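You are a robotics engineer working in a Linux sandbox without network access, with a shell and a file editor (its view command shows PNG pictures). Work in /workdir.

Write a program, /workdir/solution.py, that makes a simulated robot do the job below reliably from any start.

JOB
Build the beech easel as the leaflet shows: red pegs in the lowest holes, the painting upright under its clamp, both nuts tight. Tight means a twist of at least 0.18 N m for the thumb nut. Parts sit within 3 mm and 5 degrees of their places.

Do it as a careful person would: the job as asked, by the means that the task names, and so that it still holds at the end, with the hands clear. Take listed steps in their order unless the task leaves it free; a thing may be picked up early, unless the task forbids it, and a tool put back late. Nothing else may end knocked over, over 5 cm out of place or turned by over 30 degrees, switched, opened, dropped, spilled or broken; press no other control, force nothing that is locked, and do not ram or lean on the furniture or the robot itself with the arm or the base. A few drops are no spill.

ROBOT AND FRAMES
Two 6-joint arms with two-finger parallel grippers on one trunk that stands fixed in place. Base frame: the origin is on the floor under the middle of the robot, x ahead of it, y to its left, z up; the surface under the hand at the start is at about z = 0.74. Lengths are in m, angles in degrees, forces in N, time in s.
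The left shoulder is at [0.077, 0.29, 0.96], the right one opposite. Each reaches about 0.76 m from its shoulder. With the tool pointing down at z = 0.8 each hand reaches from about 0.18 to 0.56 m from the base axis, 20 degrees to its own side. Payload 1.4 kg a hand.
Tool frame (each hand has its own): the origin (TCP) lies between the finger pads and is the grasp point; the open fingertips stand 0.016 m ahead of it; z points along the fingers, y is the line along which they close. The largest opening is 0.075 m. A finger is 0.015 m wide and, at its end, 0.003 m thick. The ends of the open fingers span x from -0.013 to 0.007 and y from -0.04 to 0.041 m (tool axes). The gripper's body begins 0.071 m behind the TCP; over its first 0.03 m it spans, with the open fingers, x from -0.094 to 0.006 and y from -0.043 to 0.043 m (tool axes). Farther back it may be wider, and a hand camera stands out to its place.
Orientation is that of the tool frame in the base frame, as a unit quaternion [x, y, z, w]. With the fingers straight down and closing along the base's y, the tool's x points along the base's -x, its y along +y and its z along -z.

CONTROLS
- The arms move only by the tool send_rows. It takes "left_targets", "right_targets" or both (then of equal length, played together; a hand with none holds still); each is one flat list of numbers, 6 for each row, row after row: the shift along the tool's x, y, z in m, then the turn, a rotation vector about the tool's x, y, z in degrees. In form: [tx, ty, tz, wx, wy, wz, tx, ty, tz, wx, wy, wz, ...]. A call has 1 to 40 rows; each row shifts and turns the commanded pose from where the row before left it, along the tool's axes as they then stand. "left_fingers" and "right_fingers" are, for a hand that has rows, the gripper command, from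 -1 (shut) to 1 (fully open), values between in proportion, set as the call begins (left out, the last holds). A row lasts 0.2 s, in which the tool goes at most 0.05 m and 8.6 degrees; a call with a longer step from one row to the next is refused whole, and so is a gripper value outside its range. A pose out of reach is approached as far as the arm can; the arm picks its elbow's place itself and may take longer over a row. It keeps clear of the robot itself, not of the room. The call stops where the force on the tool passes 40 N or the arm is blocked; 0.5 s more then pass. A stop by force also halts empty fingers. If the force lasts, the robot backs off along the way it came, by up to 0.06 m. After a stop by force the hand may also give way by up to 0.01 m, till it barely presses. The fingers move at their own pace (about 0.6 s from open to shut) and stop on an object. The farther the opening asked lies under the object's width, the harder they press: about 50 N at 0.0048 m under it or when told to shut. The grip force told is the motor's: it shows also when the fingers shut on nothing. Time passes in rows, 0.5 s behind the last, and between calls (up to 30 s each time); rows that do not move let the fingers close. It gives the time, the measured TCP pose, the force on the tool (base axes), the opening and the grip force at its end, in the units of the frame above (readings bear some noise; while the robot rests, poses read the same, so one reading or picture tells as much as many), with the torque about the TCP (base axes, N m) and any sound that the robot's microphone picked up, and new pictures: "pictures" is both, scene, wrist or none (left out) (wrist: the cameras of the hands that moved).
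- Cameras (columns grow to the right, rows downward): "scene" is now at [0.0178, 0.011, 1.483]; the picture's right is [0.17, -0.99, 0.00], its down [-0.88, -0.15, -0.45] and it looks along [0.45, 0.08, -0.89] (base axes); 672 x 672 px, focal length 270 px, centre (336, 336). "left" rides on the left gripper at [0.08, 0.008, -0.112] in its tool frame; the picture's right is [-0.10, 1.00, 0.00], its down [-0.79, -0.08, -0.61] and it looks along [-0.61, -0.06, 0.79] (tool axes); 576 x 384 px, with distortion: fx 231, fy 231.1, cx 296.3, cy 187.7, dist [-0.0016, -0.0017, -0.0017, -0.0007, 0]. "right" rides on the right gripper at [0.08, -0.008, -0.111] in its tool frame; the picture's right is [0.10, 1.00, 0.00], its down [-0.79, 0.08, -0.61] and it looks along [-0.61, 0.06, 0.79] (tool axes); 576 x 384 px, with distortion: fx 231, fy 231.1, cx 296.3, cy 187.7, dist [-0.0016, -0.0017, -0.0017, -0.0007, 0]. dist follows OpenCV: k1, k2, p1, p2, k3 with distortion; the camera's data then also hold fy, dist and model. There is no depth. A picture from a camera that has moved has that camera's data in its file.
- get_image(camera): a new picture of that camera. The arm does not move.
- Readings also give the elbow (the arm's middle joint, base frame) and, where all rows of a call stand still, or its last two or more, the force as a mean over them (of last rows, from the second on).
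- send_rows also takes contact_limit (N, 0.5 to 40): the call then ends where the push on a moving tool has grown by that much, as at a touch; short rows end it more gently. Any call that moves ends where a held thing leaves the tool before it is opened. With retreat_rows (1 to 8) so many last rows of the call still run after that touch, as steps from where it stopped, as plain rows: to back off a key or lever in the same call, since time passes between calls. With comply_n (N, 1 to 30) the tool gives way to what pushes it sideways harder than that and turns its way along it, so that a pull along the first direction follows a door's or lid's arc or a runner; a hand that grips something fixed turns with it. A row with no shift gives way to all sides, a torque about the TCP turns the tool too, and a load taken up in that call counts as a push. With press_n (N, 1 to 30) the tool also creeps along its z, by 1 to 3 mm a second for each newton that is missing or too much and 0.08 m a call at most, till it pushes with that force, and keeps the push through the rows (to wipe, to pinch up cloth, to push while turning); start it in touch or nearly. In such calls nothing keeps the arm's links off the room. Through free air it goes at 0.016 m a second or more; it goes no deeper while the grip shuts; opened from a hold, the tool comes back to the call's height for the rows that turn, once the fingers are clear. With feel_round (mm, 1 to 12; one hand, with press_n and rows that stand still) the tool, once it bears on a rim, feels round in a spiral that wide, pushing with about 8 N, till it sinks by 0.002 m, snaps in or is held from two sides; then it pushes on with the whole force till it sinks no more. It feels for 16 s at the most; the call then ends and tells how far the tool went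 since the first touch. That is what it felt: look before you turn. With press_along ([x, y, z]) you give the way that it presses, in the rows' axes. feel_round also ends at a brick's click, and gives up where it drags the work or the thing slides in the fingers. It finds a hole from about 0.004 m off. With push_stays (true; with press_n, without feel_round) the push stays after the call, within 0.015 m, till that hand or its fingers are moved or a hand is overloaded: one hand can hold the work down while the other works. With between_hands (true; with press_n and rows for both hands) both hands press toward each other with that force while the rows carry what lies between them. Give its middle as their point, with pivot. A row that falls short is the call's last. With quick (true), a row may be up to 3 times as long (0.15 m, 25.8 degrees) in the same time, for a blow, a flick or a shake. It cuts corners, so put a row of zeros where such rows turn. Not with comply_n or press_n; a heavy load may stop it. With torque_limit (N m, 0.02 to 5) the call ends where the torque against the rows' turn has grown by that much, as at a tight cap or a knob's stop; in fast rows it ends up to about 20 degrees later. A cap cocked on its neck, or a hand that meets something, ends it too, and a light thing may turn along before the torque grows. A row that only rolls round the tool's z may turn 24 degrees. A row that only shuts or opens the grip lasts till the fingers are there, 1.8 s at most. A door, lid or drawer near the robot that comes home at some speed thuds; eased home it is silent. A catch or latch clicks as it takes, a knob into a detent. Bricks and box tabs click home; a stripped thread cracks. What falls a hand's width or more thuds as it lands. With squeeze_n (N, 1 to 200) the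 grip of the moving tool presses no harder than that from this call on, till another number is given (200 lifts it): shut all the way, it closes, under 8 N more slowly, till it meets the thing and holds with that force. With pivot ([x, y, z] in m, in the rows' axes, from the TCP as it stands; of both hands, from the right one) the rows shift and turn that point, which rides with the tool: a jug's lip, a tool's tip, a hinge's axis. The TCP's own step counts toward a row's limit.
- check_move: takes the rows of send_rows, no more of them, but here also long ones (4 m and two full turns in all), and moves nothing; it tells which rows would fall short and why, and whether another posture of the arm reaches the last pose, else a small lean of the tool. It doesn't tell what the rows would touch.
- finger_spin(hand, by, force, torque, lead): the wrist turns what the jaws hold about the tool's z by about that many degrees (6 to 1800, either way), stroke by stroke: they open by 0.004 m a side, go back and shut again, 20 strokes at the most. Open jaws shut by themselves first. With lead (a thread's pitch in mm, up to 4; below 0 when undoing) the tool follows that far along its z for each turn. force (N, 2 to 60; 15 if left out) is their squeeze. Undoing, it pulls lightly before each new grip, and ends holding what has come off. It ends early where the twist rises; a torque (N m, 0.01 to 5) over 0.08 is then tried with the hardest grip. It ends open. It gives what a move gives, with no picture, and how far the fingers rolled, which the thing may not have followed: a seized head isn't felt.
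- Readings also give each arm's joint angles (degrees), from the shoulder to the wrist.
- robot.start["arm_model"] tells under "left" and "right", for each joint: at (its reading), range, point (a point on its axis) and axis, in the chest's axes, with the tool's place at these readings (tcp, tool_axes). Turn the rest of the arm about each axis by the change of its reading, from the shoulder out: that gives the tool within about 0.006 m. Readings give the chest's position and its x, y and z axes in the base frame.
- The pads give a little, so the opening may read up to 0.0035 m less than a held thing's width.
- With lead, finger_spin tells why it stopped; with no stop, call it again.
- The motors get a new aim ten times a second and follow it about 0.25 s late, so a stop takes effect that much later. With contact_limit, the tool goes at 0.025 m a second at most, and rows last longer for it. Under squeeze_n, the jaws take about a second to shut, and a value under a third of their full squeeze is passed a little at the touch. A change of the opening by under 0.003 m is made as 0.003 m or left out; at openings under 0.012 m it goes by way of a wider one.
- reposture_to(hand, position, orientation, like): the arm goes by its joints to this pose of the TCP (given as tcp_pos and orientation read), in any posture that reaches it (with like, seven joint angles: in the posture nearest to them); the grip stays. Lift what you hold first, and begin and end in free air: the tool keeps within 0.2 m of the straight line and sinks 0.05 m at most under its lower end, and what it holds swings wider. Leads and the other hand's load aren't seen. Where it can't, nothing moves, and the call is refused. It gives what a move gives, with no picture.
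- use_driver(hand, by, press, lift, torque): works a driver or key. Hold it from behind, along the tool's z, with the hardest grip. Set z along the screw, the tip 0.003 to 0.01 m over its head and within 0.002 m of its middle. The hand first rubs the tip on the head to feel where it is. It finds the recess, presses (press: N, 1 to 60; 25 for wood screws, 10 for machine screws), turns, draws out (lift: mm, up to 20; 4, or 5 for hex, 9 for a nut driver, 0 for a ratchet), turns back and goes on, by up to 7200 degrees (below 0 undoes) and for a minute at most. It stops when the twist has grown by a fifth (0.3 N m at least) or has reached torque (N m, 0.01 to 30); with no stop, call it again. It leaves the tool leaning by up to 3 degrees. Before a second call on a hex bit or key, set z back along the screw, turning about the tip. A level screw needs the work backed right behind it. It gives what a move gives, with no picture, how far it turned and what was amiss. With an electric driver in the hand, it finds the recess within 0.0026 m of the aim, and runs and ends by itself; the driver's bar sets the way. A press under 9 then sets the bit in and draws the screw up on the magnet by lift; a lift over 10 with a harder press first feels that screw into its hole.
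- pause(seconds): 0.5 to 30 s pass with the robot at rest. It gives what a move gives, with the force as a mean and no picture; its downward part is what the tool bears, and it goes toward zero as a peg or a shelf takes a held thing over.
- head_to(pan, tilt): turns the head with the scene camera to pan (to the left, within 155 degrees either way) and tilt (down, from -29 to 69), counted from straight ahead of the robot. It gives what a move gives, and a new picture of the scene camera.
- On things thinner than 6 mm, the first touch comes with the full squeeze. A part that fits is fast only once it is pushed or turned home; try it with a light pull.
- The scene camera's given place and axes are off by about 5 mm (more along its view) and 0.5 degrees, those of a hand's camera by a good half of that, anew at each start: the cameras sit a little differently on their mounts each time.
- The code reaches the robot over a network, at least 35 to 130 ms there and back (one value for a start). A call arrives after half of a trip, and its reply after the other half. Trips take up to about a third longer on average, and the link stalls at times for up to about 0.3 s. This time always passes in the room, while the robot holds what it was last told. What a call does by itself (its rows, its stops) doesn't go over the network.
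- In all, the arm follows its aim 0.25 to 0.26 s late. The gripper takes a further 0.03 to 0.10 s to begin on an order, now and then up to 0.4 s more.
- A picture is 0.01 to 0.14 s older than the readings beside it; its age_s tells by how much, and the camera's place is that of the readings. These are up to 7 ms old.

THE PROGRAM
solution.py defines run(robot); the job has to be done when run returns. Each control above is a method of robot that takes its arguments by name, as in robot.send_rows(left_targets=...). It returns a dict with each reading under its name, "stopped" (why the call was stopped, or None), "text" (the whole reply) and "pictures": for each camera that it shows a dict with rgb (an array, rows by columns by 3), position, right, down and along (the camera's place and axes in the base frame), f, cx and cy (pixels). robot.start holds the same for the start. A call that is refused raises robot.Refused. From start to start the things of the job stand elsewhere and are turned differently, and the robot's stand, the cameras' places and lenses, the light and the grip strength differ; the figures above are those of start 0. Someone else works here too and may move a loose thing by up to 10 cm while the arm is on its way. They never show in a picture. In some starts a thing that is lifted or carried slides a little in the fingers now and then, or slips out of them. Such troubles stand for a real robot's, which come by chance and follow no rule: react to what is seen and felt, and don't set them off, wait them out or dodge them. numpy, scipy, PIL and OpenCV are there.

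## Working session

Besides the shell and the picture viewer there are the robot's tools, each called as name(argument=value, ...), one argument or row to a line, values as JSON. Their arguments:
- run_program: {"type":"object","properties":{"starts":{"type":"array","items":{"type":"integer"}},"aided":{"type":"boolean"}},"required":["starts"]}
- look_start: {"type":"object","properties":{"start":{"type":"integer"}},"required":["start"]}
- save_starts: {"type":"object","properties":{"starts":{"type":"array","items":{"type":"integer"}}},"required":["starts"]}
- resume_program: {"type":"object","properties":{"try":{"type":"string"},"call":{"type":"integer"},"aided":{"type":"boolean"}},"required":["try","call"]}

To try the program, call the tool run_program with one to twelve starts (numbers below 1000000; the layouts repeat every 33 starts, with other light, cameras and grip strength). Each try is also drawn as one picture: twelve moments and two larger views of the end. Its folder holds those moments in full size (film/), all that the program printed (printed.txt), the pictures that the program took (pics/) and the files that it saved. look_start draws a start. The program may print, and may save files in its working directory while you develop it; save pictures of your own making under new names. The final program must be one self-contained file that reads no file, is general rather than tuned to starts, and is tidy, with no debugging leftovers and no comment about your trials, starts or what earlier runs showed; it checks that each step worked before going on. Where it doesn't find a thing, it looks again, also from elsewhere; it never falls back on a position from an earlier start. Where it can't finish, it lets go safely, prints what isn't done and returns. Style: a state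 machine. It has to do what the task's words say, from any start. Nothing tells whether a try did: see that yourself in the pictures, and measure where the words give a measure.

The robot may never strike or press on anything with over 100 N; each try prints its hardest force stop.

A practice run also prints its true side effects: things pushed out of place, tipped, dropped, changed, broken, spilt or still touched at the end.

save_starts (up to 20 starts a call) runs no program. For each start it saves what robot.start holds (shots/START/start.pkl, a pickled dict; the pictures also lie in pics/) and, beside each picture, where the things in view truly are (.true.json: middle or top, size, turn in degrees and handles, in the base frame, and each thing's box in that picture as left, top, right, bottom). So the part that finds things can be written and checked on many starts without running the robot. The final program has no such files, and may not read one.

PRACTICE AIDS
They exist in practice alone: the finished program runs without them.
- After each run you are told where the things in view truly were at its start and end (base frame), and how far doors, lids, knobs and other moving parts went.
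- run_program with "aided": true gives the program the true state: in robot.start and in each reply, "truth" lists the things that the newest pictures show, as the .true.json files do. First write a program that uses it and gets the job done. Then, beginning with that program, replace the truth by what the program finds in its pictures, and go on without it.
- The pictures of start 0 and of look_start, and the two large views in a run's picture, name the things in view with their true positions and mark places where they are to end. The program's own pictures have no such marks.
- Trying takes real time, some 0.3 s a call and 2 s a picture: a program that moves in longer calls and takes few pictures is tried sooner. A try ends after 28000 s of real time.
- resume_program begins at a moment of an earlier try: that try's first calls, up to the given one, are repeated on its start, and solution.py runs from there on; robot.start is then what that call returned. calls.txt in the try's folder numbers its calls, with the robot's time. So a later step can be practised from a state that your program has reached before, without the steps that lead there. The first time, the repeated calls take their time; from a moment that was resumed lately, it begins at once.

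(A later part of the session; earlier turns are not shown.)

```bash
cd /workdir/dev; cat grasps.py routes.py 
```

```text
# ---------------------------------------------------------------- grasps

@dataclass
class Grasps:
    """Tool poses in a part's frame, with the width gripped, the fingers' overlap and a cost."""
    poses: np.ndarray
    width: np.ndarray
    overlap: np.ndarray
    cost: np.ndarray

    def __getitem__(self, which):
        return Grasps(self.poses[which], self.width[which], self.overlap[which], self.cost[which])


@functools.cache
def grasps_of(name, up):
    """The ways to take a part from above when its axis `up` (a tuple) points up."""
    kind, up = KINDS[name], np.array(up, float)
    upward = int(np.abs(up).argmax())
    pitch = np.r_[-55:56:5.0]
    rows = []
    for box, across, flip in itertools.product(np.array(kind.grips, float).reshape(-1, 3, 2) * MM, range(3), (1, -1)):
        width, along = np.ptp(box[across]), 3 - upward - across
        if across == upward or width > 0.06 or (kind.round and (across == 1 or flip < 0)):
            continue
        bottom, top = np.sort(box[upward] * up[upward])
        tip = max(bottom + 0.003, top - 0.023)
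        y = np.eye(3)[across] * flip
        level = at(np.zeros(3), np.c_[np.cross(y, -up), y, -up])
        inset = max(np.ptp(box[along]) / 2 - 0.008, 0)
        for offset in np.linspace(-inset, inset, 2 * int(inset / 0.009 + 0.5) + 1):
            point = box.mean(1) + np.eye(3)[along] * offset
            point[upward] = 0
            height = tip + 0.007 * np.cos(np.radians(pitch)) + 0.006 * np.abs(np.sin(np.radians(pitch)))
            poses = at(point + up * height[:, None]) @ level @ ry(pitch) @ shift(z=-0.009)
            cost = (np.square((point[along] - kind.spot[along]) / 0.045) + np.square(pitch / 35)
                    + 1.5 * (level[:3, 0] @ kind.view < -0.5) + 1.5 * (top - tip < 0.0091 < kind.shape.hi[2] - 0.006))
            overlap = ((kind.bulk * up[:, None]).max() - tip) / np.cos(np.radians(pitch))
            rows.append((poses, np.full(len(pitch), width), overlap, cost))
    if not rows:
        return None
    grasps = Grasps(*[np.concatenate(column) for column in zip(*rows)])
    lying = resting(kind, tuple(up))
    room, _ = hand_room('left', lying @ grasps.poses, grasps.width, Obstacles().add_part(kind, lying))
    return grasps[np.isfinite(room_cost(room))]


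def hand_room(hand, poses, width, obstacles, table_z=TABLE_Z, slack=(0.014, 0.009)):
    """The room that the opened hand has at some poses, and by how much it is best opened there."""
    room = np.zeros((len(slack), len(poses)))
    for w, (k, extra) in itertools.product(np.unique(width), enumerate(slack)):
        balls = hand_balls(hand, min(w + extra, FULL_OPENING))
        for some in np.array_split(np.nonzero(width == w)[0], len(poses) // 200 + 1):
            if len(some):
                placed = carried(poses[some], balls)
                room[k, some] = np.minimum(obstacles.clearance(placed), over_table(placed, table_z) * 2)
    return room.max(0), np.array(slack)[room.argmax(0)]


def room_cost(room):
    return np.where(room > 0.0028, np.square(np.maximum(0.007 - room, 0) / 0.003), np.inf)


def reach_cost(hand, poses, offset):
    """Poses (..., n, 4, 4) that an arm is to pass through: what it costs that they are near its limits."""
    q = ik(hand, poses)
    margin = joint_margin(q - offset).min(-1)
    smooth = np.nan_to_num(np.abs(np.diff(q, axis=-2)).max((-1, -2), initial=0), nan=99) < 50
    stretch = np.square(np.maximum(62 - q[..., 2].min(-1), 0) / 18)
    return np.where((margin > 3) & smooth, np.square(np.maximum(12 - margin, 0) / 7) + stretch, np.inf)


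def seats_before(kind, seat):
    """The parts that may be on the easel when this one goes on, with their seats."""
    kinds = list(KINDS.values())
    return [(other, T) for other in kinds[:kinds.index(kind) + 1] for k, T in enumerate(other.seats)
            if other is not kind or k != seat]


@dataclass
class Fittings:
    """Ways to put a part in its seat: grasp, spin, the tool's poses on the way (easel's frame), cost, opening."""
    grasp: np.ndarray
    spin: np.ndarray
    poses: np.ndarray
    cost: np.ndarray
    slack: np.ndarray


@functools.cache
def fittings_of(name, up, seat, hand):
    kind, grasps = KINDS[name], grasps_of(name, up)
    spin, grasp = [a.ravel() for a in np.indices((len(kind.spins), len(grasps.cost)))]
    seated = kind.seats[seat] @ kind.spins[spin] @ grasps.poses[grasp]
    obstacles, with_part = Obstacles(), Obstacles().add_part(kind, kind.seats[seat])
    for other, T in seats_before(kind, seat):
        obstacles.add_part(other, T)
    with_part.boxes += obstacles.boxes
    room, slack = hand_room(hand, seated, grasps.width[grasp], with_part, 0.0)
    keep = np.isfinite(room_cost(room)) & ((seated[:, 2, 2] < -0.93) | (name != 'nut'))
    spin, grasp, seated, room, slack = spin[keep], grasp[keep], seated[keep], room[keep], slack[keep]
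    way = [at(-kind.way_in * back) @ seated for back in steps(0, kind.entry + HOVER, 0.015)]
    out = seated @ shift(z=-grasps.overlap[grasp] - 0.006)
    for poses in way[1:] + [out]:
        room = np.minimum(room, hand_room(hand, poses, grasps.width[grasp], obstacles, 0.0, (0.012,))[0] + 0.001)
    cost = room_cost(room) + grasps.cost[grasp]
    keep = np.isfinite(cost)
    last = [about(kind.seats[seat][:3, 3], rz(-turn)) @ seated for turn in (35, 70, 105, 140)] if name == 'nut' else [out]
    poses = np.stack([way[-1], way[len(way) // 2], seated] + last, 1)
    return Fittings(grasp[keep], spin[keep], poses[keep], cost[keep], slack[keep])



# ---------------------------------------------------------------- ways into the seats
# A tight joint is entered tilted: one corner is dipped in beside its place, slid to the wall, sunk and righted.
# Offsets from the seat are in mm and tilts are rotation vectors, both in the easel's axes.

X, Y, NIL = np.array([1.0, 0, 0]), np.array([0, 1.0, 0]), np.zeros(3)


@dataclass
class Step:
    """Where a corner is to go. Along `wall` it meets a wall on the way, which may yield with the whole easel.

    A fine step is checked by a look and set again; a dip is made by the shoulder alone, so that it stays in line.
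    """
    offset: np.ndarray
    tilt: np.ndarray = (0, 0, 0)
    wall: np.ndarray = (0, 0, 0)
    tries: int = 2
    squeeze: float = None
    fine: bool = False
    dip: bool = False


@dataclass
class Stage:
    """Steps of a corner, the first touching nothing, that are to take the part's mouths below a height."""
    corner: np.ndarray
    steps: list
    below: float


def hook(way, rim, width, toward, tilt, depth, offset=NIL, lean=NIL):
    """The steps that hook an edge of some width into its hole."""
    dip, tilt = 0.5 * (width - 3) * math.tan(math.radians(tilt)), lean + np.cross(toward * tilt, way)
    return [Step(offset - 3.5 * toward - way * (rim + 3), tilt),
            Step(offset - 3.5 * toward - way * (rim - dip), tilt, tries=3),
            Step(offset + 4 * toward - way * (rim - dip), tilt, toward, 3),
            Step(offset + 3.5 * toward - way * (rim - depth), lean + 0.8 * (tilt - lean), toward)]


def foot_route(side, seat):
    pitch, yaw = -10 * X, UP * (1 if seat == 0 else -1)
    across = hook(-UP, 28, 24, side * X, 12, 8, 5 * Y, pitch) + [Step((0, 5, 17), pitch, tries=1)]
    along = [Step((0, 4, 16.4), pitch, tries=3), Step((0, -4, 16.4), pitch + yaw, -Y, 3),
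             Step((0, -3.5, 9.5), 0.8 * pitch + 1.5 * yaw, -Y), Step((0, 0, 6), 1.5 * yaw, tries=1)]
    return [Stage(np.array([12 * side, 38.7, 0]), across, 23.5), Stage(np.array([0, 38.7, 0]), along, 10.5)]


def rail_route(side):
    def step(x, z, roll, **options):
        return Step((side * x, -6, z), -side * roll * Y, **options)

    corner = np.array([-43.4 * side, 0, 0])
    near = [step(-4, 33, 12), step(-4, 27.1, 12, tries=3), step(3, 27.1, 12, tries=3), step(5, 18, 8)]
    far = [step(0, 17, 8), step(-5, 17, 7), step(-5, 16, 1, tries=1, squeeze=10), step(7, 15, 0, tries=3),
           step(6, 13, -4, tries=1), step(0, 14, -4, tries=1)]
    back = hook(-UP, 12.2, 16, Y, 15, 6.5) + [Step((0, 1, 3), tries=1)]
    return [Stage(corner, near, 38), Stage(corner, far, 20), Stage(np.array([0, 8, 12.3]), back, 8)]


def upright_route(x, y):
    tilt = np.cross(12 * x * X + 9 * y * Y, -UP)
    steps = [Step((-2.7 * x, -3 * y, 24), tilt), Step((-2.7 * x, -3 * y, 19.7), tilt, tries=3),
             Step((3 * x, -1.5 * y, 19.7), tilt, x * X), Step((1.2 * x, 4.5 * y, 19.5), tilt, y * Y),
             Step((3 * x, 2.5 * y, 16), 0.6 * tilt, x * X + y * Y), Step((1.5 * x, 1.5 * y, 11), 0.15 * tilt, tries=1)]
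    return [Stage(np.array([6 * x, 9 * y, -21]), steps, 16.5)]


def peg_route(toward):
    tilt = np.cross(15 * toward, Y)
    steps = [Step(-2.2 * toward - 24 * Y, tilt, tries=4), Step(-2.2 * toward - 20.3 * Y, tilt),
             Step(2.5 * toward - 18 * Y, tilt), Step(2 * toward - 16 * Y, 0.5 * tilt, tries=1),
             Step(0.5 * toward - 13 * Y, tries=1)]
    return [Stage(22 * Y + 3.7 * toward, steps, 18)]


def nut_route(aside):
    return [Stage(NIL, [Step(aside + 12.2 * UP, tries=4, fine=True), Step(aside + 4 * UP, dip=True)], 7.6)]


def straight_route(kind):
    way, rim = kind.way_in, kind.entry / MM
    ledges = [(rim, 14), (rim - 21.8, 9)] if kind.name in ('ledge', 'clamp') else [(rim, min(rim, 8))]
    return [Stage(kind.mouth / MM, [Step(-way * (top + 2.5), tries=4), Step(-way * (top - depth), tries=1)],
                  top - 0.55 * depth) for top, depth in ledges]


HOME = {'painting': Step((0, 3.8, 0), 2 * X), 'clamp': Step((0, -1.5, 0))}


@functools.cache
def routes_of(name, seat):
    """The routes into a seat, each a list of stages."""
    signs = list(itertools.product((1, -1), repeat=2))
    if name == 'foot':
        return [foot_route(side, seat) for side in (1, -1)]
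    if name == 'dipper rail':
        return [rail_route(side) for side in (1, -1)]
    if name == 'upright':
        return [upright_route(*sign) for sign in signs]
    if name == 'peg':
        return [peg_route(toward) for toward in (UP, X, -X, -UP)]
    if name == 'nut':
        return [nut_route(aside) for aside in (NIL, NIL, *apply(rz(np.array([0, 120, 240, 60, 180, 300])), 1.2 * X))]
    return [straight_route(KINDS[name])]
```

```bash
cd /workdir/dev; cat planner.py arms.py
```

```text
# ---------------------------------------------------------------- what to move next, and how

@dataclass
class Move:
    """One part taken by one hand and put in a seat (target in the easel's frame) or on the table."""
    part: Part
    hand: str
    grasp: Grasps
    slack: tuple
    target: np.ndarray
    seat: int = None
    origin: np.ndarray = None
    watched: bool = False
    turned: float = 0.0
    loaded: int = 0
    tried: list = field(default_factory=list)


def parked(hand):
    side = SIDE[hand]
    return ik(hand, at(SHOULDER[hand] * [1, 1, 0]) @ rz(70 * side) @ shift(0.24, 0, 1.0) @ DOWN)


def lookouts(hand):
    """Joint angles from which a hand's camera sees a good piece of the table."""
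    poses = [at(SHOULDER[hand] * [1, 1, 0]) @ rz(azimuth * SIDE[hand]) @ shift(radius, 0, 0.92) @ ry(pitch) @ DOWN
             for radius, pitch in ((0.27, 8), (0.42, -5)) for azimuth in (-45, -15, 15, 40)]
    return ik(hand, np.array(poses))


def best_few(cost, count, within=3.0):
    """Some of the cheap options, the cheapest first."""
    order = np.argsort(cost)[:(cost < cost.min(initial=1e6) + within).sum()]
    return order[np.unique((np.linspace(0, 1, count) ** 2 * (len(order) - 1)).astype(int))] if len(order) else order


class Planner:
    FOOTPRINT = np.array([[[-100, 100], [-14, 14], [0, 60]], [[-85, 85], [-123, 30], [0, 60]],
                          [[-26, 26], [-169, -123], [0, 60]]]) * MM
    ELBOW_ROOM = 0.03
    LIFT = 0.035

    def __init__(self, world):
        self.world, self.site, self.failed = world, None, []

    def easel(self):
        return self.site if self.world.sill.seat is None else self.world.sill.pose()

    def offset(self, hand):
        return self.world.tools[hand].offset()

    def obstacles(self, without=()):
        obstacles = Obstacles()
        obstacles.boxes += self.world.furniture.boxes
        for part in self.world.parts:
            if part.found and part not in without and not isinstance(part.parent, Tool):
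                obstacles.add_part(part.kind, part.pose(), part)
        return obstacles

    def room(self, hand, poses, width, obstacles):
        """The cost of the room that arm and hand have along some ways (n, k, 4, 4), and the best opening."""
        q = ik(hand, poses)
        other = whole_arm(OTHER[hand], parked(OTHER[hand]))
        room, slacks = np.full((2, len(poses)), -1.0), np.array([0.016, 0.009])
        for w, k in itertools.product(np.unique(width), range(2)):
            which = (width == w) & (room[0] < 0.007)
            if which.any():
                space = Space(hand, min(w + slacks[k], FULL_OPENING), obstacles, other=other)
                room[k, which] = space.clearance(q[which].reshape(-1, 6), 2.0).reshape(which.sum(), -1).min(1)
        return room_cost(room.max(0)), slacks[room.argmax(0)]

    def ways(self, T, grasps):
        """The tool's poses on the way to a part on the table, at it, and lifted."""
        grip = T @ grasps.poses
        return np.stack([grip @ shift(z=-grasps.overlap - 0.012), grip, shift(z=self.LIFT) @ grip], -3)

    def picks(self, part, hand, obstacles):
        """For each grasp of a loose part: its cost, the opening, and the part's pose as it is taken."""
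        kind, T = part.kind, part.pose()
        grasps = grasps_of(kind.name, upward_axis(T))
        poses = T @ (kind.spins if kind.round else SAME[None])
        ways = self.ways(poses[:, None], grasps)
        cost, slack = reach_cost(hand, ways, self.offset(hand)), np.zeros(ways.shape[:2])
        which = np.isfinite(cost)
        if which.any():
            room, slack[which] = self.room(hand, ways[which][:, :2], grasps.width[np.nonzero(which)[1]], obstacles)
            cost[which] += room
        for failed_hand, tool in self.failed:
            distance, angle = gap(ways[:, :, 1], tool)
            cost += 2.0 * ((failed_hand == hand) & (distance < 0.015) & (angle < 12))
        spin, every = cost.argmin(0), np.arange(len(grasps.cost))
        return cost[spin, every], slack[spin, every], poses[spin]

    def fits(self, kind, up, seat, hand, obstacles):
        """The fittings that an arm can do where the easel is, with their costs."""
        fittings = fittings_of(kind.name, up, seat, hand)
        ways = self.easel() @ fittings.poses
        cost = fittings.cost + reach_cost(hand, ways, self.offset(hand))
        which = np.argsort(cost)[:min(np.isfinite(cost).sum(), 300)]
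        room = np.full(len(cost), np.inf)
        if len(which):
            room[which] = self.room(hand, ways[which], grasps_of(kind.name, up).width[fittings.grasp[which]], obstacles)[0]
        return fittings, cost + room

    def choose_site(self):
        """Where the easel is best built: every seat within reach, few loose parts in the way."""
        x, y, yaw = [a.ravel() for a in np.meshgrid(np.arange(0.25, 0.53, 0.015), np.arange(-0.42, 0.43, 0.02),
                                                    np.arange(0, 360, 10.0))]
        sites = shift(x, y, TABLE_Z) @ rz(yaw) @ shift(y=-POSTS_Y * MM)
        outline = apply(sites, np.vstack([corners(box.ravel()) for box in self.FOOTPRINT]))
        sites = sites[self.world.table_room(outline).min(1) > 0.02]
        cost = np.min([[norm(apply(sites, seat[:3, 3])[:, :2] - SHOULDER[hand][:2]) for seat in KINDS['nut'].seats]
                       for hand in HANDS], 0).max(0)
        cost = np.square(np.maximum(cost - 0.3, 0) / 0.02)
        for name in ('ledge', 'peg', 'painting', 'upright', 'clamp', 'cup', 'head rail', 'dipper rail', 'foot'):
            kind = KINDS[name]
            keep = np.argsort(cost)[:min(np.isfinite(cost).sum(), 2500)]
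            sites, cost = sites[keep], cost[keep]
            for seat in range(len(kind.seats)):
                by_hand = []
                for hand in HANDS:
                    fittings = fittings_of(name, upward_axis(kind.rest), seat, hand)
                    some = best_few(fittings.cost, 30, 4.0)
                    by_hand.append((reach_cost(hand, sites[:, None, None] @ fittings.poses[some], self.offset(hand))
                                    + fittings.cost[some]).min(1, initial=np.inf))
                cost = cost + np.min(by_hand, 0)
        area = Obstacles().add(SAME, self.FOOTPRINT)
        for part in self.world.parts[1:]:
            balls = carried(inv(sites) @ part.pose(), part_balls(part.kind, 0.03))
            cost = cost + 0.7 * (area.clearance(balls) < self.ELBOW_ROOM)
        for k in np.argsort(cost)[:min(np.isfinite(cost).sum(), 150)]:
            self.site = sites[k]
            if all(self.within_reach(KINDS[name]) for name in ('peg', 'ledge', 'upright', 'painting', 'cup', 'dipper rail', 'foot')):
                return True
        return False

    def within_reach(self, kind):
        for seat in range(len(kind.seats)):
            obstacles = Obstacles()
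            obstacles.boxes += self.world.furniture.boxes
            for other, T in seats_before(kind, seat):
                obstacles.add_part(other, self.site @ T)
            if not any((self.fits(kind, upward_axis(kind.rest), seat, hand, obstacles)[1] < 12).any() for hand in HANDS):
                return False
        return True

    def vantage(self, hand, points, busy, blind):
        """Joint angles from which a hand's camera sees some points well, and from another side than the other does.

        Along `blind`, if that is a direction, the other camera tells nothing.
        """
        world = self.world
        azimuth, elevation, away, roll = [a.ravel() for a in np.meshgrid(
            np.arange(0, 360, 12.0), (12, 24, 36, 50), (0.17, 0.2, 0.24, 0.29, 0.35, 0.42), (-70, -35, 0, 35, 70))]
        eyes = at(points.mean(0)) @ rz(azimuth) @ rx(90 + elevation) @ shift(z=-away) @ rz(roll) @ rx(-18)
        q = ik(hand, eyes @ inv(world.cameras[hand].local()))
        keep = joint_margin(q - self.offset(hand)) > 5
        q, eyes = q[keep], eyes[keep, :3, 3]
        things = [thing[:2] for thing in world.scenery()]

        def sharpness(eye):
            sight = points - eye
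            clear = cast(things, eye, unit(sight))[0] > norm(sight) - 0.002
            on_way = eye + sight[:, None] * np.linspace(0, 1, 12)[:, None]
            clear &= Space.apart(np.pad(on_way, ((0, 0), (0, 0), (0, 1))), limbs) > 0.01
            across = np.eye(3) - 0.98 * unit(sight)[:, :, None] * unit(sight)[:, None]
            return across * (np.where(clear, 1, 0.15) / np.square(norm(sight)))[:, None, None]

        limbs = arm_balls(link_frames(OTHER[hand], world.tools[OTHER[hand]].angles()))
        sighted = np.eye(3) - 0.95 * np.outer(blind, blind)
        first = sighted @ sharpness(world.cameras[OTHER[hand]].pose()[:3, 3]) @ sighted
        free = Space(hand, world.opening[hand], self.obstacles(), other=busy).clearance(q) > 0.022
        doubt = [np.trace(np.linalg.inv(first + sharpness(eye)), axis1=1, axis2=2).sum() for eye in eyes[free]]
        return q[free][np.argmin(doubt)] if doubt else None

    def intruders(self):
        """Loose parts that lie where the easel is to stand."""
        area = Obstacles().add(self.easel(), self.FOOTPRINT)
        return [part for part in self.world.parts[1:] if part.loose()
                and area.clearance(carried(part.pose()[None], part_balls(part.kind)))[0] < self.ELBOW_ROOM - 0.01]

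    def free_places(self, part):
        """Poses on the table where a part could be laid, and how crowded each is."""
        kind, up = part.kind, upward_axis(part.pose())
        x, y, yaw = [a.ravel() for a in np.meshgrid(np.arange(0.22, 0.6, 0.025), np.arange(-0.58, 0.59, 0.025),
                                                    np.arange(0, 360, 20.0) if not kind.round else [0])]
        places = shift(x, y) @ rz(yaw) @ resting(kind, up)
        places = places[self.world.table_room(apply(places, corners(np.c_[kind.shape.lo, kind.shape.hi].ravel()))).min(1) > 0.015]
        balls = carried(places, part_balls(kind, 0.025))
        site = Obstacles().add(self.easel(), self.FOOTPRINT).clearance(balls)
        room = np.minimum(self.obstacles([part]).clearance(balls), site - self.ELBOW_ROOM + 0.012)
        keep = room > 0.016
        return places[keep], np.square(np.maximum(0.038 - room[keep], 0) / 0.016)

    def next_move(self, kind):
        """The next move toward filling a seat of this kind, or None."""
        for part in self.intruders():
            move = self.aside(part)
            if move:
                return move
        parts = [part for part in self.world.parts if part.kind is kind and part.loose()]
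        moves = [self.direct(part) for part in parts]
        if any(moves):
            return min((m for m in moves if m), key=lambda m: m[0])[1]
        return next(filter(None, map(self.aside, parts)), None)

    def open_seats(self, kind):
        taken = [part.seat for part in self.world.parts if part.kind is kind]
        return [seat for seat in range(len(kind.seats)) if seat not in taken]

    def direct(self, part):
        """The cheapest way of a part straight into a seat, as (cost, move), or None."""
        kind, up, best = part.kind, upward_axis(part.pose()), None
        grasps = grasps_of(kind.name, up)
        for hand in HANDS:
            pick, slack, poses = self.picks(part, hand, self.obstacles())
            for seat in self.open_seats(kind) if np.isfinite(pick).any() else ():
                fittings, cost = self.fits(kind, up, seat, hand, self.obstacles([part]))
                total = cost + pick[fittings.grasp]
                if total.min(initial=np.inf) < (best[0] if best else fittings.cost.min(initial=0) + 9):
                    k = total.argmin()
                    g = fittings.grasp[k]
                    grasp = grasps[g]
                    spin = inv(part.pose()) @ poses[g]
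                    grasp.poses = spin @ grasp.poses
                    target = kind.seats[seat] @ kind.spins[fittings.spin[k]] @ inv(spin)
                    best = total[k], Move(part, hand, grasp, (slack[g], fittings.slack[k]), target, seat)
        return best

    def onward(self, part, places):
        """For places on the table: the cost of taking the part from there to a seat, by reach alone."""
        kind, up = part.kind, upward_axis(part.pose())
        grasps, options = grasps_of(kind.name, up), []
        for hand, seat in itertools.product(HANDS, self.open_seats(kind)[:1]):
            fittings, cost = self.fits(kind, up, seat, hand, Obstacles())
            by_grasp = np.full(len(grasps.cost), np.inf)
            np.minimum.at(by_grasp, fittings.grasp, cost)
            some = best_few(by_grasp, 12)
            spins = kind.spins[::3] if kind.round else SAME[None]
            ways = self.ways((places[:, None] @ spins)[:, :, None], grasps[some]).reshape(len(places), -1, 3, 4, 4)
            cost = reach_cost(hand, ways, self.offset(hand)) + np.tile(by_grasp[some], len(spins))
            options.append((hand, ways, np.tile(grasps.width[some], len(spins)), cost))
        return options

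    def aside(self, part):
        """A move to a free place on the table, if possible one from which the part can be built in."""
        kind, T = part.kind, part.pose()
        grasps, (places, crowding) = grasps_of(kind.name, upward_axis(T)), self.free_places(part)
        obstacles, others, lay = self.obstacles(), self.obstacles([part]), []
        for hand in HANDS:
            pick, slack, poses = self.picks(part, hand, obstacles)
            some = best_few(pick + grasps.cost, 14)
            if len(some) and len(places):
                chosen = grasps[some]
                spins = inv(T) @ poses[some]
                chosen.poses = spins @ chosen.poses
                cost = reach_cost(hand, self.ways(places[:, None], chosen), self.offset(hand)) + pick[some] + chosen.cost
                lay.append((hand, chosen, slack[some], cost))
        if not lay:
            return None
        there = np.min([cost.min(1) for *_, cost in lay], 0) + crowding + 2 * norm(places[:, :3, 3] - T[:3, 3])
        keep = np.nonzero(np.isfinite(there))[0]
        if not len(keep):
            return None
        onward = self.onward(part, places[keep])
        middle = 20 + 30 * norm(places[keep][:, :2, 3] - [0.38, self.easel()[1, 3] / 2])
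        further = np.min([cost.min(1, initial=np.inf) for *_, cost in onward] + [middle], 0)
        best = None
        for n, i in enumerate(np.argsort(there[keep] + further)[:400]):
            if best and (n > 40 or best[0] < there[keep[i]] + further[i] + 0.3):
                break
            then = middle[i]
            for hand, ways, width, cost in onward:
                which = np.isfinite(cost[i])
                if which.any():
                    then = min(then, (cost[i, which] + self.room(hand, ways[i, which], width[which], others)[0]).min())
            for hand, chosen, slack, cost in lay:
                which = np.nonzero(np.isfinite(cost[keep[i]]))[0]
                if len(which):
                    room, release = self.room(hand, self.ways(places[keep[i]], chosen[which]), chosen.width[which], others)
                    total = cost[keep[i], which] + room + then + there[keep[i]] - min(c[keep[i]].min() for *_, c in lay)
                    k = total.argmin()
                    if total[k] < (best[0] if best else np.inf):
                        best = total[k], Move(part, hand, chosen[which[k]], (slack[which[k]], release[k]), places[keep[i]])


# ---------------------------------------------------------------- moving the arms
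# Moves are planned in true joint angles. The aim that is sent leads each joint by what its friction holds it back.

class Trouble(Exception):
    """A step did not go as it should."""


def eased(count):
    share = np.arange(1, count + 1) / count
    return share - 0.8 * np.sin(2 * math.pi * share) / (2 * math.pi)


def within(axes, shift_mm, turn_degrees):
    """A tolerance along and about the axes of a pose."""
    return np.kron(np.eye(2), axes[:3, :3].T) / spread(shift_mm, turn_degrees)[:, None]


class Arms:
    ROW = np.array([0.046, 8.0])
    SAG = np.array([0.0, -0.13, -0.17, 0.0, 0.0, 0.0])
    SCATTER = np.array([0.11, 0.28, 0.24, 0.11, 0.08, 0.08])
    LEAST_STEP = np.array([0.18, 0.5, 0.4, 0.13, 0.11, 0.11])
    STIFFNESS = np.array([50.0, 60.0, 80.0, 20.0, 10.0, 10.0])

    def __init__(self, robot, world):
        self.robot, self.world = robot, world
        self.aim = {hand: world.tools[hand].readings for hand in HANDS}
        self.learned = {hand: np.zeros((2, 6)) for hand in HANDS}

    def call(self, control, **arguments):
        try:
            reply = getattr(self.robot, control)(**arguments)
        except self.robot.Refused as refusal:
            raise Trouble(f'{control} was refused: {refusal}') from refusal
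        self.world.read(reply)
        return reply

    def readings(self, hand):
        return self.world.tools[hand].readings

    def send(self, hand, aims, opening=None, pictures='none', **options):
        """Plays aims (in the readings' angles) as rows and gives the last reply."""
        poses = [fk(hand, self.aim[hand])]
        for aim in np.clip(aims, LIMITS[:, 0] + 0.7, LIMITS[:, 1] - 0.7):
            for count in itertools.count(1):
                P = fk(hand, np.linspace(self.aim[hand], aim, count + 1))
                if (np.transpose(gap(P[:-1], P[1:])) <= self.ROW).all():
                    break
            poses += list(P[1:])
            self.aim[hand] = aim
        rows = twist(np.array(poses[:-1]), np.array(poses[1:])) * np.repeat([1, math.degrees(1)], 3)
        if opening is not None:
            options[hand + '_fingers'] = float(np.clip(2 * opening / FULL_OPENING - 1, -1, 1))
        for first in range(0, len(rows), 40):
            options[hand + '_targets'] = np.round(rows[first:first + 40], 9).ravel().tolist()
            reply = self.call('send_rows', pictures=pictures if first + 40 >= len(rows) else 'none', **options)
            if reply['stopped'] or 'out of reach' in reply['text']:
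                self.aim[hand] = self.readings(hand)
                raise Trouble(f'the {hand} arm stopped: {reply["stopped"] or "out of reach"}')
        return reply

    @staticmethod
    def friction(q):
        return np.array([0.5, 1.15 + 0.96 * math.sin(math.radians(q[1])), 1.05, 1.22, 1.14, 0.82])

    def lead(self, hand, way):
        """The aims that take the joints through true angles; where they end, and which way each moved last."""
        way = np.asarray(way) - self.world.tools[hand].offset()
        if not np.isfinite(way).all():
            raise Trouble(f'the {hand} arm cannot reach there')
        place, sense, aims = self.readings(hand), np.zeros(6, int), []
        self.learned[hand] *= math.exp(-norm(way[-1] - place) / 80)
        for q in way:
            moves = np.abs(q - place) > 0.1
            sense, place = np.where(moves, np.sign(q - place).astype(int), sense), np.where(moves, q, place)
            aims.append(place + self.SAG + sense * (self.friction(q) + self.learned[hand][sense.clip(0), range(6)]))
        return aims, place, sense

    def follow(self, hand, way, rest=2, learn=True, **options):
        """Goes through true joint angles, one set a row, and rests there."""
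        start, learned, (aims, place, sense) = self.readings(hand), self.learned[hand], self.lead(hand, way)
        reply = self.send(hand, aims + [aims[-1]] * rest + [place + self.SAG], **options)
        if learn:
            short = sense * (place - self.readings(hand))
            learned[sense.clip(0), range(6)] += np.where(np.abs(self.readings(hand) - start) > 0.15, 0.6, 0.4) * short
            np.clip(learned, -0.5 * self.friction(place), 0.8 * self.friction(place), out=learned)
        return reply

    def levers(self, hand, point):
        """What one degree of each joint does at a point that rides with the tool, as twists (6x6)."""
        J = joint_twists(hand, self.world.tools[hand].angles())
        J[:3] += np.cross(J[3:].T, point).T
        return J * math.radians(1)

    def nudge(self, hand, pose, tolerance, point):
        """The small move of a few joints that best brings the tool to a pose, or None if there is no gain.

        The tolerance is a matrix that turns an error (a twist about the point, in the base's axes) into a cost.
        """
        tool = self.world.tools[hand]
        J = tolerance @ self.levers(hand, point)
        wanted = tolerance @ twist(SAME, inv(at(point)) @ pose @ inv(tool.pose()) @ at(point))
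        options = [(wanted @ wanted - 1.0, None)]
        for count in range(1, 7):
            for joints in map(list, itertools.combinations(range(6), count)):
                change = np.zeros(6)
                change[joints] = np.linalg.lstsq(J[:, joints], wanted, rcond=None)[0]
                change = np.sign(change) * np.maximum(np.abs(change), self.LEAST_STEP)
                cost = np.square(J @ change - wanted).sum() + np.square(J * self.SCATTER)[:, joints].sum()
                options.append((cost, change))
        return min(options, key=lambda option: option[0])[1]

    def settle(self, hand, pose, tolerance, point=None, tries=4, **options):
        """Nudges the tool toward a pose until it is near enough, or so many times."""
        tool = self.world.tools[hand]
        for _ in range(tries):
            if gap(tool.pose(), pose)[1] > 3.5:
                self.glide(hand, pose, stride=0.003, swing=1.2, learn=False, **options)
                continue
            change = self.nudge(hand, pose, tolerance, pose[:3, 3] if point is None else point)
            if change is None:
                break
            count = math.ceil(np.abs(change).max() / 0.8)
            self.follow(hand, tool.angles() + np.outer(steps(0, count, 1)[1:] / count, change), rest=3, **options)

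    def dip(self, hand, point, depth, **options):
        """Lowers a point that rides with the tool by turning the shoulder alone."""
        change = np.eye(6)[1] * -depth / self.levers(hand, point)[2, 1]
        way = self.world.tools[hand].angles() + np.outer(steps(0, 1, 0.2)[1:], change)
        return self.follow(hand, way, rest=3, learn=False, **options)

    def glide(self, hand, *poses, stride=0.02, swing=6.0, **options):
        """Goes straight through true tool poses."""
        ends = (self.world.tools[hand].pose(),) + poses
        return self.follow(hand, ik(hand, np.vstack([line(A, B, stride, swing) for A, B in zip(ends, ends[1:])])), **options)

    def beyond(self, hand, q, force, point=None):
        """By how much the joints have to aim beyond their places to push with a force at a point or the TCP."""
        point = fk(hand, q)[:3, 3] if point is None else point
        return np.degrees(np.r_[force, np.cross(point, force)] @ joint_twists(hand, q) / self.STIFFNESS)

    def lean(self, hand, pose, point, force, **options):
        """Goes straight to a pose and on by as much as it takes to push with a force at a point."""
        tool = self.world.tools[hand]
        way = ik(hand, line(tool.pose(), pose, min(max(gap(tool.pose(), pose)[0] / 4, 0.001), 0.005), 1.0))
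        return self.follow(hand, way + self.beyond(hand, tool.angles(), force, point) * eased(len(way))[:, None], learn=False, **options)

    def travel(self, hand, space, goal, **options):
        """Goes round the obstacles to true joint angles."""
        tool = self.world.tools[hand]
        path = space.path(tool.angles(), goal, tool.offset()) if np.isfinite(goal).all() else None
        if path is None:
            raise Trouble(f'no free way for the {hand} arm')
        way = []
        for a, b in zip(path, path[1:]):
            P = fk(hand, np.linspace(a, b, 11))
            length = np.sum(gap(P[:-1], P[1:]), axis=1) / self.ROW
            way += list(a + (b - a) * eased(int(1.8 * length.max()) + 2)[:, None])
        return self.follow(hand, way, **options)

    def relax(self, hand, **options):
        """Stops pushing: the aim comes back to where the joints are."""
        return self.send(hand, np.linspace(self.aim[hand], self.readings(hand) + self.SAG, 4)[1:], **options)

    def grip(self, hand, opening, **options):
        return self.send(hand, [self.aim[hand]] * 2, opening, **options)

    def rebase(self, hand):
        """Makes the aim exactly known again after a stop or a press."""
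        aim = self.readings(hand) + self.SAG
        T = fk(hand, aim)
        self.call('reposture_to', hand=hand, position=T[:3, 3].tolist(),
                  orientation=Rotation.from_matrix(T[:3, :3]).as_quat().tolist(), like=np.insert(aim, 2, 0).tolist())
        self.aim[hand] = aim
```

```bash
cd /workdir/dev; cat builder.py
```

```text
# ---------------------------------------------------------------- the job, as a state machine

class Builder:
    """Each state is a method that does one step and gives the next state."""

    def __init__(self, robot):
        self.world = World(robot.start)
        self.arms, self.planner, self.finder = Arms(robot, self.world), Planner(self.world), Finder(self.world)
        self.start, self.move, self.state, self.troubles = robot.start, None, self.survey, 0
        self.route, self.engaged, self.repeats = [], False, 0

    def run(self):
        while self.state:
            self.step()

    def step(self):
        try:
            self.state = self.state()
        except Trouble as trouble:
            print(f'Trouble: {trouble}.')
            self.troubles += 1
            self.state = self.recover if self.troubles < 12 else None

    # -------- helpers

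    def look(self, reply, camera):
        """Learns from the picture in a reply, and notes the loose parts that are not where they were."""
        picture = Picture(reply['pictures'][camera])
        support = self.world.look(picture, camera)
        doubtful = [part for part, share in support.items() if part.loose() and share < 0.4]
        if doubtful:
            self.finder.check(picture, camera, doubtful)
        return picture

    def watch(self, reply):
        """Learns from the working hand's picture in a reply, and from one of the hand that looks on."""
        other = OTHER[self.move.hand]
        self.look(reply, self.move.hand)
        if self.move.watched:
            self.look(self.arms.robot.get_image(camera=other), other)

    def scan(self, reply, camera):
        """Looks, and tries to find the lost parts in the same picture."""
        picture = self.look(reply, camera)
        if camera == 'scene':
            self.finder.check(picture, camera, [part for part in self.world.parts if part.loose()], strict=True)
        while self.finder.lost() and self.finder.find(picture, camera, overturned=self.planner.site is not None):
            self.world.look(picture, camera)
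        return picture

    def overview(self):
        for hand in HANDS:
            self.park(hand)
        reply = self.arms.call('head_to', pan=0, tilt=58)
        self.world.aim_head(Picture(reply['pictures']['scene']))
        return self.scan(reply, 'scene')

    def space(self, hand, opening=None):
        world, held = self.world, self.world.held(hand)
        load = carried(held.local(), part_balls(held.kind)) if held else None
        other, its = whole_arm(OTHER[hand], world.tools[OTHER[hand]].angles()), world.held(OTHER[hand])
        obstacles = self.planner.obstacles().add_part(its.kind, its.pose()) if its else self.planner.obstacles()
        return Space(hand, opening or world.opening[hand], obstacles, load, other)

    def park(self, hand):
        if np.abs(self.world.tools[hand].angles() - parked(hand)).max() > 8:
            self.arms.travel(hand, self.space(hand), parked(hand))

    def reach(self, hand, pose, stand_off, opening=None):
        """Travels to the first of some steps back from a pose that is free and within reach."""
        space, tool = self.space(hand, opening), self.world.tools[hand]
        q = ik(hand, np.array([back(pose) for back in stand_off] + [pose]))
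        good = joint_margin(q - tool.offset()) > 2
        good[good] = space.clearance(q[good]) > 0.012
        return self.arms.travel(hand, space, q[good.argmax() if good.any() else -1], opening=opening, pictures='wrist')

    # -------- states

    def survey(self):
        for hand in HANDS:
            self.world.fit(Picture(self.start['pictures'][hand]), hand, [self.world.tools[hand]]).accept()
            self.arms.rebase(hand)
        self.start = None
        self.finder.map_table(self.overview())
        return self.search if self.finder.lost() else self.settle_site

    def settle_site(self):
        if not self.planner.choose_site():
            raise Trouble('there is no place within reach to build the easel')
        return self.choose

    def search(self):
        """Looks for the lost parts from the head, then from the hands, nearest to where they were last first."""
        if self.planner.site is not None:
            self.overview()
        views = [(hand, q) for hand in HANDS for q in lookouts(hand)]
        while self.finder.lost() and views:
            last = self.finder.lost()[0].nominal[:3, 3] * [1, 1, 0]
            hand, q = views.pop(int(np.argmin([norm(fk(*view)[:3, 3] - last) for view in views])))
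            self.park(OTHER[hand])
            if self.space(hand).clearance(q[None])[0] > 0.02:
                self.scan(self.arms.travel(hand, self.space(hand), q, pictures='wrist'), hand)
        if self.finder.lost():
            raise Trouble(f'the {self.finder.lost()[0].kind.name} is not to be seen')
        if self.planner.site is None:
            self.finder.map_table(self.overview())
            return self.settle_site
        return self.choose

    def choose(self):
        kind = next((kind for kind in KINDS.values() if self.planner.open_seats(kind)), None)
        if kind is None:
            return None
        if self.finder.lost():
            return self.search
        self.move = self.planner.next_move(kind)
        if self.move is None:
            raise Trouble(f'no way to take the {kind.name}')
        self.park(OTHER[self.move.hand])
        return self.approach

    def approach(self):
        """Brings the open hand over the part; plans anew if the part is not as expected."""
        move, hand, part = self.move, self.move.hand, self.move.part
        opening, planned = float(min(move.grasp.width + move.slack[0], FULL_OPENING)), part.pose()
        reply = self.reach(hand, self.planner.ways(planned, move.grasp)[0],
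                           [lambda T: shift(z=0.04) @ T @ shift(z=-0.01), lambda T: shift(z=0.02) @ T], opening)
        for close in (False, True):
            if close:
                reply = self.arms.glide(hand, self.planner.ways(part.pose(), move.grasp)[0], pictures='wrist')
            picture = self.look(reply, hand)
            if part.found:
                self.finder.check(picture, hand, [part], strict=not close)
            if self.finder.lost():
                self.scan(reply, hand)
            distance, angle = gap(part.pose() @ move.grasp.poses, planned @ move.grasp.poses)
            if self.finder.lost() or distance > 0.03 or angle > 8:
                return self.choose
        return self.take

    def take(self):
        move, hand, part = self.move, self.move.hand, self.move.part
        move.origin = part.pose()
        tool, grip = self.world.tools[hand], move.origin @ move.grasp.poses
        self.arms.glide(hand, grip @ shift(z=-move.grasp.overlap - 0.004), grip, stride=0.008)
        self.arms.settle(hand, grip, within(grip, (1.5, 1.5, 1.0), 1.5))
        error = twist(grip, tool.pose()) * [1, 0, 1, 0, 1, 0]
        self.arms.grip(hand, 0.0, squeeze_n=part.kind.squeeze)
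        if not -0.005 < self.world.opening[hand] - move.grasp.width < 0.002:
            raise Trouble(f'the {part.kind.name} is not between the fingers')
        doubt = spread((1.2, part.kind.give, 1.2), (2.2 * part.kind.give, 2.0, 1.5 * part.kind.give))
        part.fix(tool, inv(move.grasp.poses @ twisted(error)), doubt, np.zeros(3))
        self.look(self.arms.glide(hand, shift(z=Planner.LIFT) @ tool.pose(), pictures='wrist'), hand)
        return self.lay if move.seat is None or part is self.world.sill else self.offer

    def target(self):
        move = self.move
        return move.target if move.seat is None else self.planner.easel() @ move.target

    def holding_at(self, pose):
        """The tool's pose that puts the held part at a pose."""
        return pose @ inv(self.move.part.local())

    def lay(self):
        move, hand, part = self.move, self.move.hand, self.move.part
        self.look(self.reach(hand, self.holding_at(shift(z=0.02) @ self.target()), [lambda T: shift(z=0.015) @ T]), hand)
        self.arms.glide(hand, *[self.holding_at(shift(z=z) @ self.target()) for z in (0.01, -0.002)], stride=0.006, learn=False)
        T = part.pose()
        level = at(T[:3, 3] * [1, 1, 0]) @ rz(heading((T @ inv(self.target()))[:3, 0])) @ at(self.target()[:3, 3] * [-1, -1, 0]) @ self.target()
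        if move.seat is None:
            part.lay(level, on_table(1.5, 1.5))
        else:
            part.lay(level @ inv(move.target), on_table(1.5, 1.5))
            part.seat = move.seat
        return self.release

    def socket(self):
        """The easel's frame, shifted as the parts that are to take the held one stand."""
        move, easel = self.move, self.planner.easel()
        kind, seat = move.part.kind, move.part.kind.seats[move.seat]
        point = apply(seat, kind.mouth - kind.way_in * kind.entry * (len(self.route) > 0))
        places = [apply(part.pose() @ inv(part.nominal), point) for part in self.world.parts
                  if part.kind.name == kind.taker and (len(kind.seats) == 1 or part.seat == move.seat)]
        return at(np.mean(places, 0) - apply(easel, point)) @ easel if places else easel

    def stance(self, easel, corner, step):
        """The tool's pose for a step of a route."""
        corner = apply(self.move.part.kind.seats[self.move.seat], corner * MM)
        tilt = about(corner, twisted(np.r_[NIL, np.radians(step.tilt)]))
        return self.holding_at(easel @ at(np.array(step.offset) * MM) @ tilt @ self.move.target)

    def point(self, corner):
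        """Where a corner of the held part is."""
        move = self.move
        return apply(move.part.pose() @ inv(move.target) @ move.part.kind.seats[move.seat], corner * MM)

    def offset(self, easel, corner):
        """How far a corner of the held part is from its place (mm)."""
        return apply(inv(easel @ self.move.part.kind.seats[self.move.seat]), self.point(corner)) / MM - corner

    def height(self):
        """How far the held part still has to go in (mm)."""
        kind = self.move.part.kind
        return (-self.offset(self.socket(), kind.mouths / MM) @ kind.way_in).max()

    def reach_step(self, easel, corner, step):
        hand, way, wall = self.move.hand, np.abs(self.move.part.kind.way_in), np.abs(step.wall)
        options = {'squeeze_n': step.squeeze} if step.squeeze else {}
        tolerance = within(easel, 0.35 + 0.5 * way, 2) if step.fine else within(easel, 0.9 - 0.3 * way + 0.5 * wall, (2, 2, 0.7))
        if step.dip:
            self.arms.dip(hand, self.point(corner), (self.offset(easel, corner) - step.offset)[2] * MM)
        else:
            self.arms.settle(hand, self.stance(easel, corner, step), tolerance, self.point(corner), step.tries, **options)
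        self.note(easel, corner, step)

    def note(self, easel, corner, step):
        pass

    def offer(self):
        """Chooses a route that the arm can follow and brings the part to its beginning."""
        move, hand, kind = self.move, self.move.hand, self.move.part.kind
        tool, easel, routes, costs = self.world.tools[hand], self.planner.easel(), routes_of(kind.name, move.seat), []
        space = Space(hand, self.world.opening[hand], self.planner.obstacles())
        for k, route in enumerate(routes):
            poses = np.array([self.stance(easel, stage.corner, step) for stage in route for step in stage.steps])
            cost = reach_cost(hand, poses, tool.offset())
            if np.isfinite(cost):
                cost += room_cost(space.clearance(ik(hand, poses)).min() + 0.003)
            lever = norm(self.point(route[0].corner) - tool.pose()[:3, 3])
            costs.append(min(cost, 50) + 3 * move.tried.count(k) + lever / 0.004 + 0.1 * k)
        move.tried.append(int(np.argmin(costs)))
        self.route, self.engaged, self.repeats = list(routes[move.tried[-1]]), False, 0
        back = [at(-easel[:3, :3] @ kind.way_in * distance) for distance in (0.025, 0.012, 0.004)]
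        if len(move.tried) > 1:
            return self.align
        if kind.name == 'painting':
            back = [at(easel[:3, :3] @ [0, -0.022, 0.02])] + back
        first = self.stance(easel, self.route[0].corner, self.route[0].steps[0])
        self.look(self.reach(hand, first, [lambda T, step=step: step @ T for step in back]), hand)
        return self.look_on

    def look_on(self):
        """Brings the free hand's camera to where it sees the joint from a second side."""
        move, hand, other, kind = self.move, self.move.hand, OTHER[self.move.hand], self.move.part.kind
        easel, seated = self.planner.easel(), self.holding_at(self.target())
        poses = [self.stance(easel, stage.corner, stage.steps[0]) for route in routes_of(kind.name, move.seat) for stage in route]
        poses += [self.world.tools[hand].pose(), seated, seated @ shift(z=-0.04), at(-easel[:3, :3] @ kind.way_in * kind.entry / 2) @ seated]
        if kind.name == 'nut':
            poses += list(about(self.target()[:3, 3], rz(np.arange(-200, 60, 20))) @ seated)
        busy = np.vstack([whole_arm(hand, q) for q in ik(hand, np.array(poses)) if np.isfinite(q).all()])
        busy = busy[np.unique(np.round(busy / 0.02), axis=0, return_index=True)[1]]
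        points = apply(easel @ kind.seats[move.seat], kind.mouths - kind.way_in * (kind.entry + 0.003))
        goal = self.planner.vantage(other, points, busy, easel[:3, 0] * (kind.name == 'painting'))
        if goal is not None:
            self.look(self.arms.travel(other, self.space(other), goal, pictures='wrist'), other)
            move.watched = True
        return self.align

    def align(self):
        hand, kind, stage = self.move.hand, self.move.part.kind, self.route[0]
        self.arms.rebase(hand)
        easel = self.socket()
        above = at(-easel[:3, :3] @ kind.way_in * (0 if self.engaged else 0.004)) @ self.stance(easel, stage.corner, stage.steps[0])
        self.watch(self.arms.glide(hand, above, stride=0.004, swing=1.5, pictures='wrist'))
        return self.insert

    def insert(self):
        hand, stage, start = self.move.hand, self.route[0], self.socket()
        easel, learned = start, self.arms.learned[hand].copy()
        for step in stage.steps:
            self.reach_step(easel, stage.corner, step)
            if step.fine:
                self.watch(self.arms.robot.get_image(camera=hand))
                start = easel = self.socket()
                self.reach_step(easel, stage.corner, step)
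            beyond = np.clip(self.offset(easel, stage.corner) * step.wall - 0.5, -1.5, 8)
            easel = easel @ at(beyond * step.wall * MM)
        self.arms.learned[hand] = learned
        self.world.jolt(easel[:3, 3] - start[:3, 3])
        self.watch(self.arms.grip(hand, 0.0, squeeze_n=self.move.part.kind.squeeze, pictures='wrist'))
        self.note(self.socket(), stage.corner, None)
        if self.height() < stage.below:
            self.route, self.engaged, self.repeats = self.route[1:], True, 0
            return self.align if self.route else self.screw if self.move.part.kind.name == 'nut' else self.slide
        self.repeats += 1
        return self.align if self.engaged and self.repeats < 5 else self.withdraw

    def slide(self):
        """Takes a part down the uprights a short stretch at a time, and eases it back where it binds."""
        hand, kind, before = self.move.hand, self.move.part.kind, self.height()
        if before < 22:
            return self.seat
        easel, mouth = self.socket(), kind.mouth / MM
        stretch = 12 if kind.entry / MM - before < 45 or before < 45 or self.repeats else 22
        here, goal = [Step(-kind.way_in * height) for height in (before + 3 * (self.repeats > 0), before - stretch)]
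        self.reach_step(easel, mouth, here)
        reply = self.arms.glide(hand, self.stance(easel, mouth, goal), stride=0.004, learn=False, pictures='wrist')
        self.world.jolt(NIL)
        self.watch(reply)
        self.note(self.socket(), mouth, None)
        self.repeats = 0 if self.height() < before - 0.5 * stretch else self.repeats + 1
        if self.repeats > 5:
            raise Trouble(f'the {kind.name} binds')
        return self.slide

    def seat(self):
        """Takes the entered part the rest of the way."""
        move, hand, part = self.move, self.move.hand, self.move.part
        mouth = part.kind.mouth / MM
        for push in (1.0, 2.5, 4.0):
            easel = self.socket()
            reply = self.arms.lean(hand, self.stance(easel, mouth, HOME.get(part.kind.name, Step(NIL))), self.point(mouth),
                                   easel[:3, :3] @ part.kind.way_in * push, pictures='wrist')
            self.world.jolt(NIL)
            self.watch(reply)
            self.note(self.socket(), mouth, None)
            if self.height() < 1.8:
                part.fix(self.world.sill, move.target, part.kind.play, apply(move.target, part.kind.mouth))
                part.seat = move.seat
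                return self.release
        raise Trouble(f'the {part.kind.name} does not go home')

    def arc(self, turn, height, stride):
        """Joint angles that take the hand round the stud by up to so much, as far as there is room."""
        move, hand, easel = self.move, self.move.hand, self.socket()
        tool, angles = self.world.tools[hand], steps(0, turn, stride)
        lag = heading((inv(easel) @ tool.pose())[:3, 1]) - heading((move.target @ move.grasp.poses)[:3, 1])
        move.target = move.target @ rz(lag)
        heights = shift(z=(height + PITCH * np.minimum(angles, 0) / 360) * MM)
        q = ik(hand, easel @ heights @ move.target @ rz(angles) @ move.grasp.poses)
        other = whole_arm(OTHER[hand], self.world.tools[OTHER[hand]].angles())
        good = joint_margin(q - tool.offset()) > 4
        if good.any():
            good[good] = Space(hand, 0.04, self.planner.obstacles([move.part]), other=other).clearance(q[good]) > -0.002
        count = int(np.argmin(np.r_[True, good[1:], False]))
        move.target = move.target @ rz(angles[count - 1])
        return q[:count], abs(angles[count - 1])

    def nearly_down(self):
        return min(self.height(), THREAD - PITCH * self.move.turned / 360) < 0.75

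    def screw(self):
        """One stroke. Near the thread's end it goes in short steps and presses, so that the easel does not turn along."""
        move, hand, late = self.move, self.move.hand, self.nearly_down()
        self.arms.grip(hand, 0.0, squeeze_n=60 if late else 12)
        if self.world.opening[hand] < move.grasp.width - 0.004:
            raise Trouble('the nut is not on its stud')
        way, angle = self.arc(-200, self.height(), 4 if late else 7.5)
        way, move.turned = np.vstack([way[:1], way[:1], way]), move.turned + angle
        aims = np.array(self.arms.lead(hand, way)[0])
        push = np.array([self.arms.beyond(hand, q, -UP * min(k + 1, 3) / 3) for k, q in enumerate(way)])
        for rows in np.array_split(np.arange(len(way)), len(way) // 3 if late else 1):
            reply = self.arms.send(hand, aims[rows] + push[rows] * (14 + 4 * move.loaded if late else 3))
            twist_felt = reply[hand + '_wrist_torque'][2]
            move.loaded = move.loaded + 1 if twist_felt > 0.18 else 0
            self.tell(reply, late)
            if twist_felt > TIGHT or move.loaded > 3:
                return self.tight
        if move.turned > 3600 or angle < 20:
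            raise Trouble('the nut does not run down')
        return self.regrip

    def tell(self, reply, late):
        pass

    def regrip(self):
        """Lets go of the nut and turns the hand back for the next stroke."""
        move, hand, part = self.move, self.move.hand, self.move.part
        tool, height = self.world.tools[hand], float(np.clip(self.height(), 0, 6))
        self.arms.relax(hand)
        part.fix(self.world.sill, shift(z=height * MM) @ move.target, spread((1.5, 1.5, 0.8), (0.5, 0.5, 0)))
        part.seat = move.seat
        self.world.jolt(NIL)
        self.arms.grip(hand, move.grasp.width + 0.013)
        self.watch(self.arms.follow(hand, self.arc(200, height, 7.5)[0], pictures='wrist'))
        seated = self.socket() @ shift(z=float(np.clip(self.height(), 0, 6)) * MM) @ move.target
        self.arms.settle(hand, seated @ move.grasp.poses, within(seated, 1.2, 1.5), tries=2)
        part.fix(tool, inv(tool.pose()) @ seated, spread((1, 0.3, 0.7), (0.5, 0.5, 0)))
        part.seat = None
        return self.screw

    def tight(self):
        move, part = self.move, self.move.part
        height = self.height()
        self.arms.relax(move.hand)
        self.world.swivel(self.point(NIL), 6)
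        part.fix(self.world.sill, move.target, part.kind.play)
        part.seat = move.seat
        if height > 1.5:
            raise Trouble('the nut jams on its stud')
        return self.release

    def withdraw(self):
        hand, kind, easel = self.move.hand, self.move.part.kind, self.socket()
        rise = kind.entry + 0.01 - self.height() * MM
        self.arms.glide(hand, at(-easel[:3, :3] @ kind.way_in * rise) @ self.world.tools[hand].pose(), stride=0.004, learn=False)
        if len(self.move.tried) >= max(6, 2 * len(routes_of(kind.name, self.move.seat))):
            raise Trouble(f'the {kind.name} does not go in')
        return self.offer

    def release(self):
        move, hand = self.move, self.move.hand
        tool = self.world.tools[hand]
        self.arms.relax(hand)
        self.arms.grip(hand, float(min(move.grasp.width + move.slack[1], FULL_OPENING)))
        self.look(self.arms.glide(hand, tool.pose() @ shift(z=-move.grasp.overlap - 0.008), stride=0.01, pictures='wrist'), hand)
        return self.choose

    def recover(self):
        """Frees the hand after trouble: a part that is still held is laid back where it came from."""
        move = self.move
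        if move is None:
            return self.search
        hand, part = move.hand, move.part
        tool = self.world.tools[hand]
        self.arms.rebase(hand)
        if self.world.held(hand) and self.world.opening[hand] > move.grasp.width - 0.005:
            if move.tried and self.engaged:
                part.fix(self.world.sill, move.target, part.kind.play, apply(move.target, part.kind.mouth))
                part.seat = move.seat
                return self.release
            self.planner.failed.append((hand, move.origin @ move.grasp.poses))
            self.look(self.arms.glide(hand, shift(z=0.015) @ tool.pose(), pictures='wrist'), hand)
            move.target, move.seat, move.slack = move.origin, None, (move.slack[0],) * 2
            return self.lay
        if self.world.held(hand):
            part.lay(part.pose(), on_table(20, 20))
            part.found = False
        elif part.seat is None:
            self.planner.failed.append((hand, part.pose() @ move.grasp.poses))
        self.arms.grip(hand, float(min(move.grasp.width + move.slack[0], FULL_OPENING)))
        if self.space(hand).clearance(tool.angles()[None])[0] < 0.008:
            self.arms.glide(hand, tool.pose() @ shift(z=-0.03))
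        self.move = None
        return self.search


def run(robot):
    Builder(robot).run()
```

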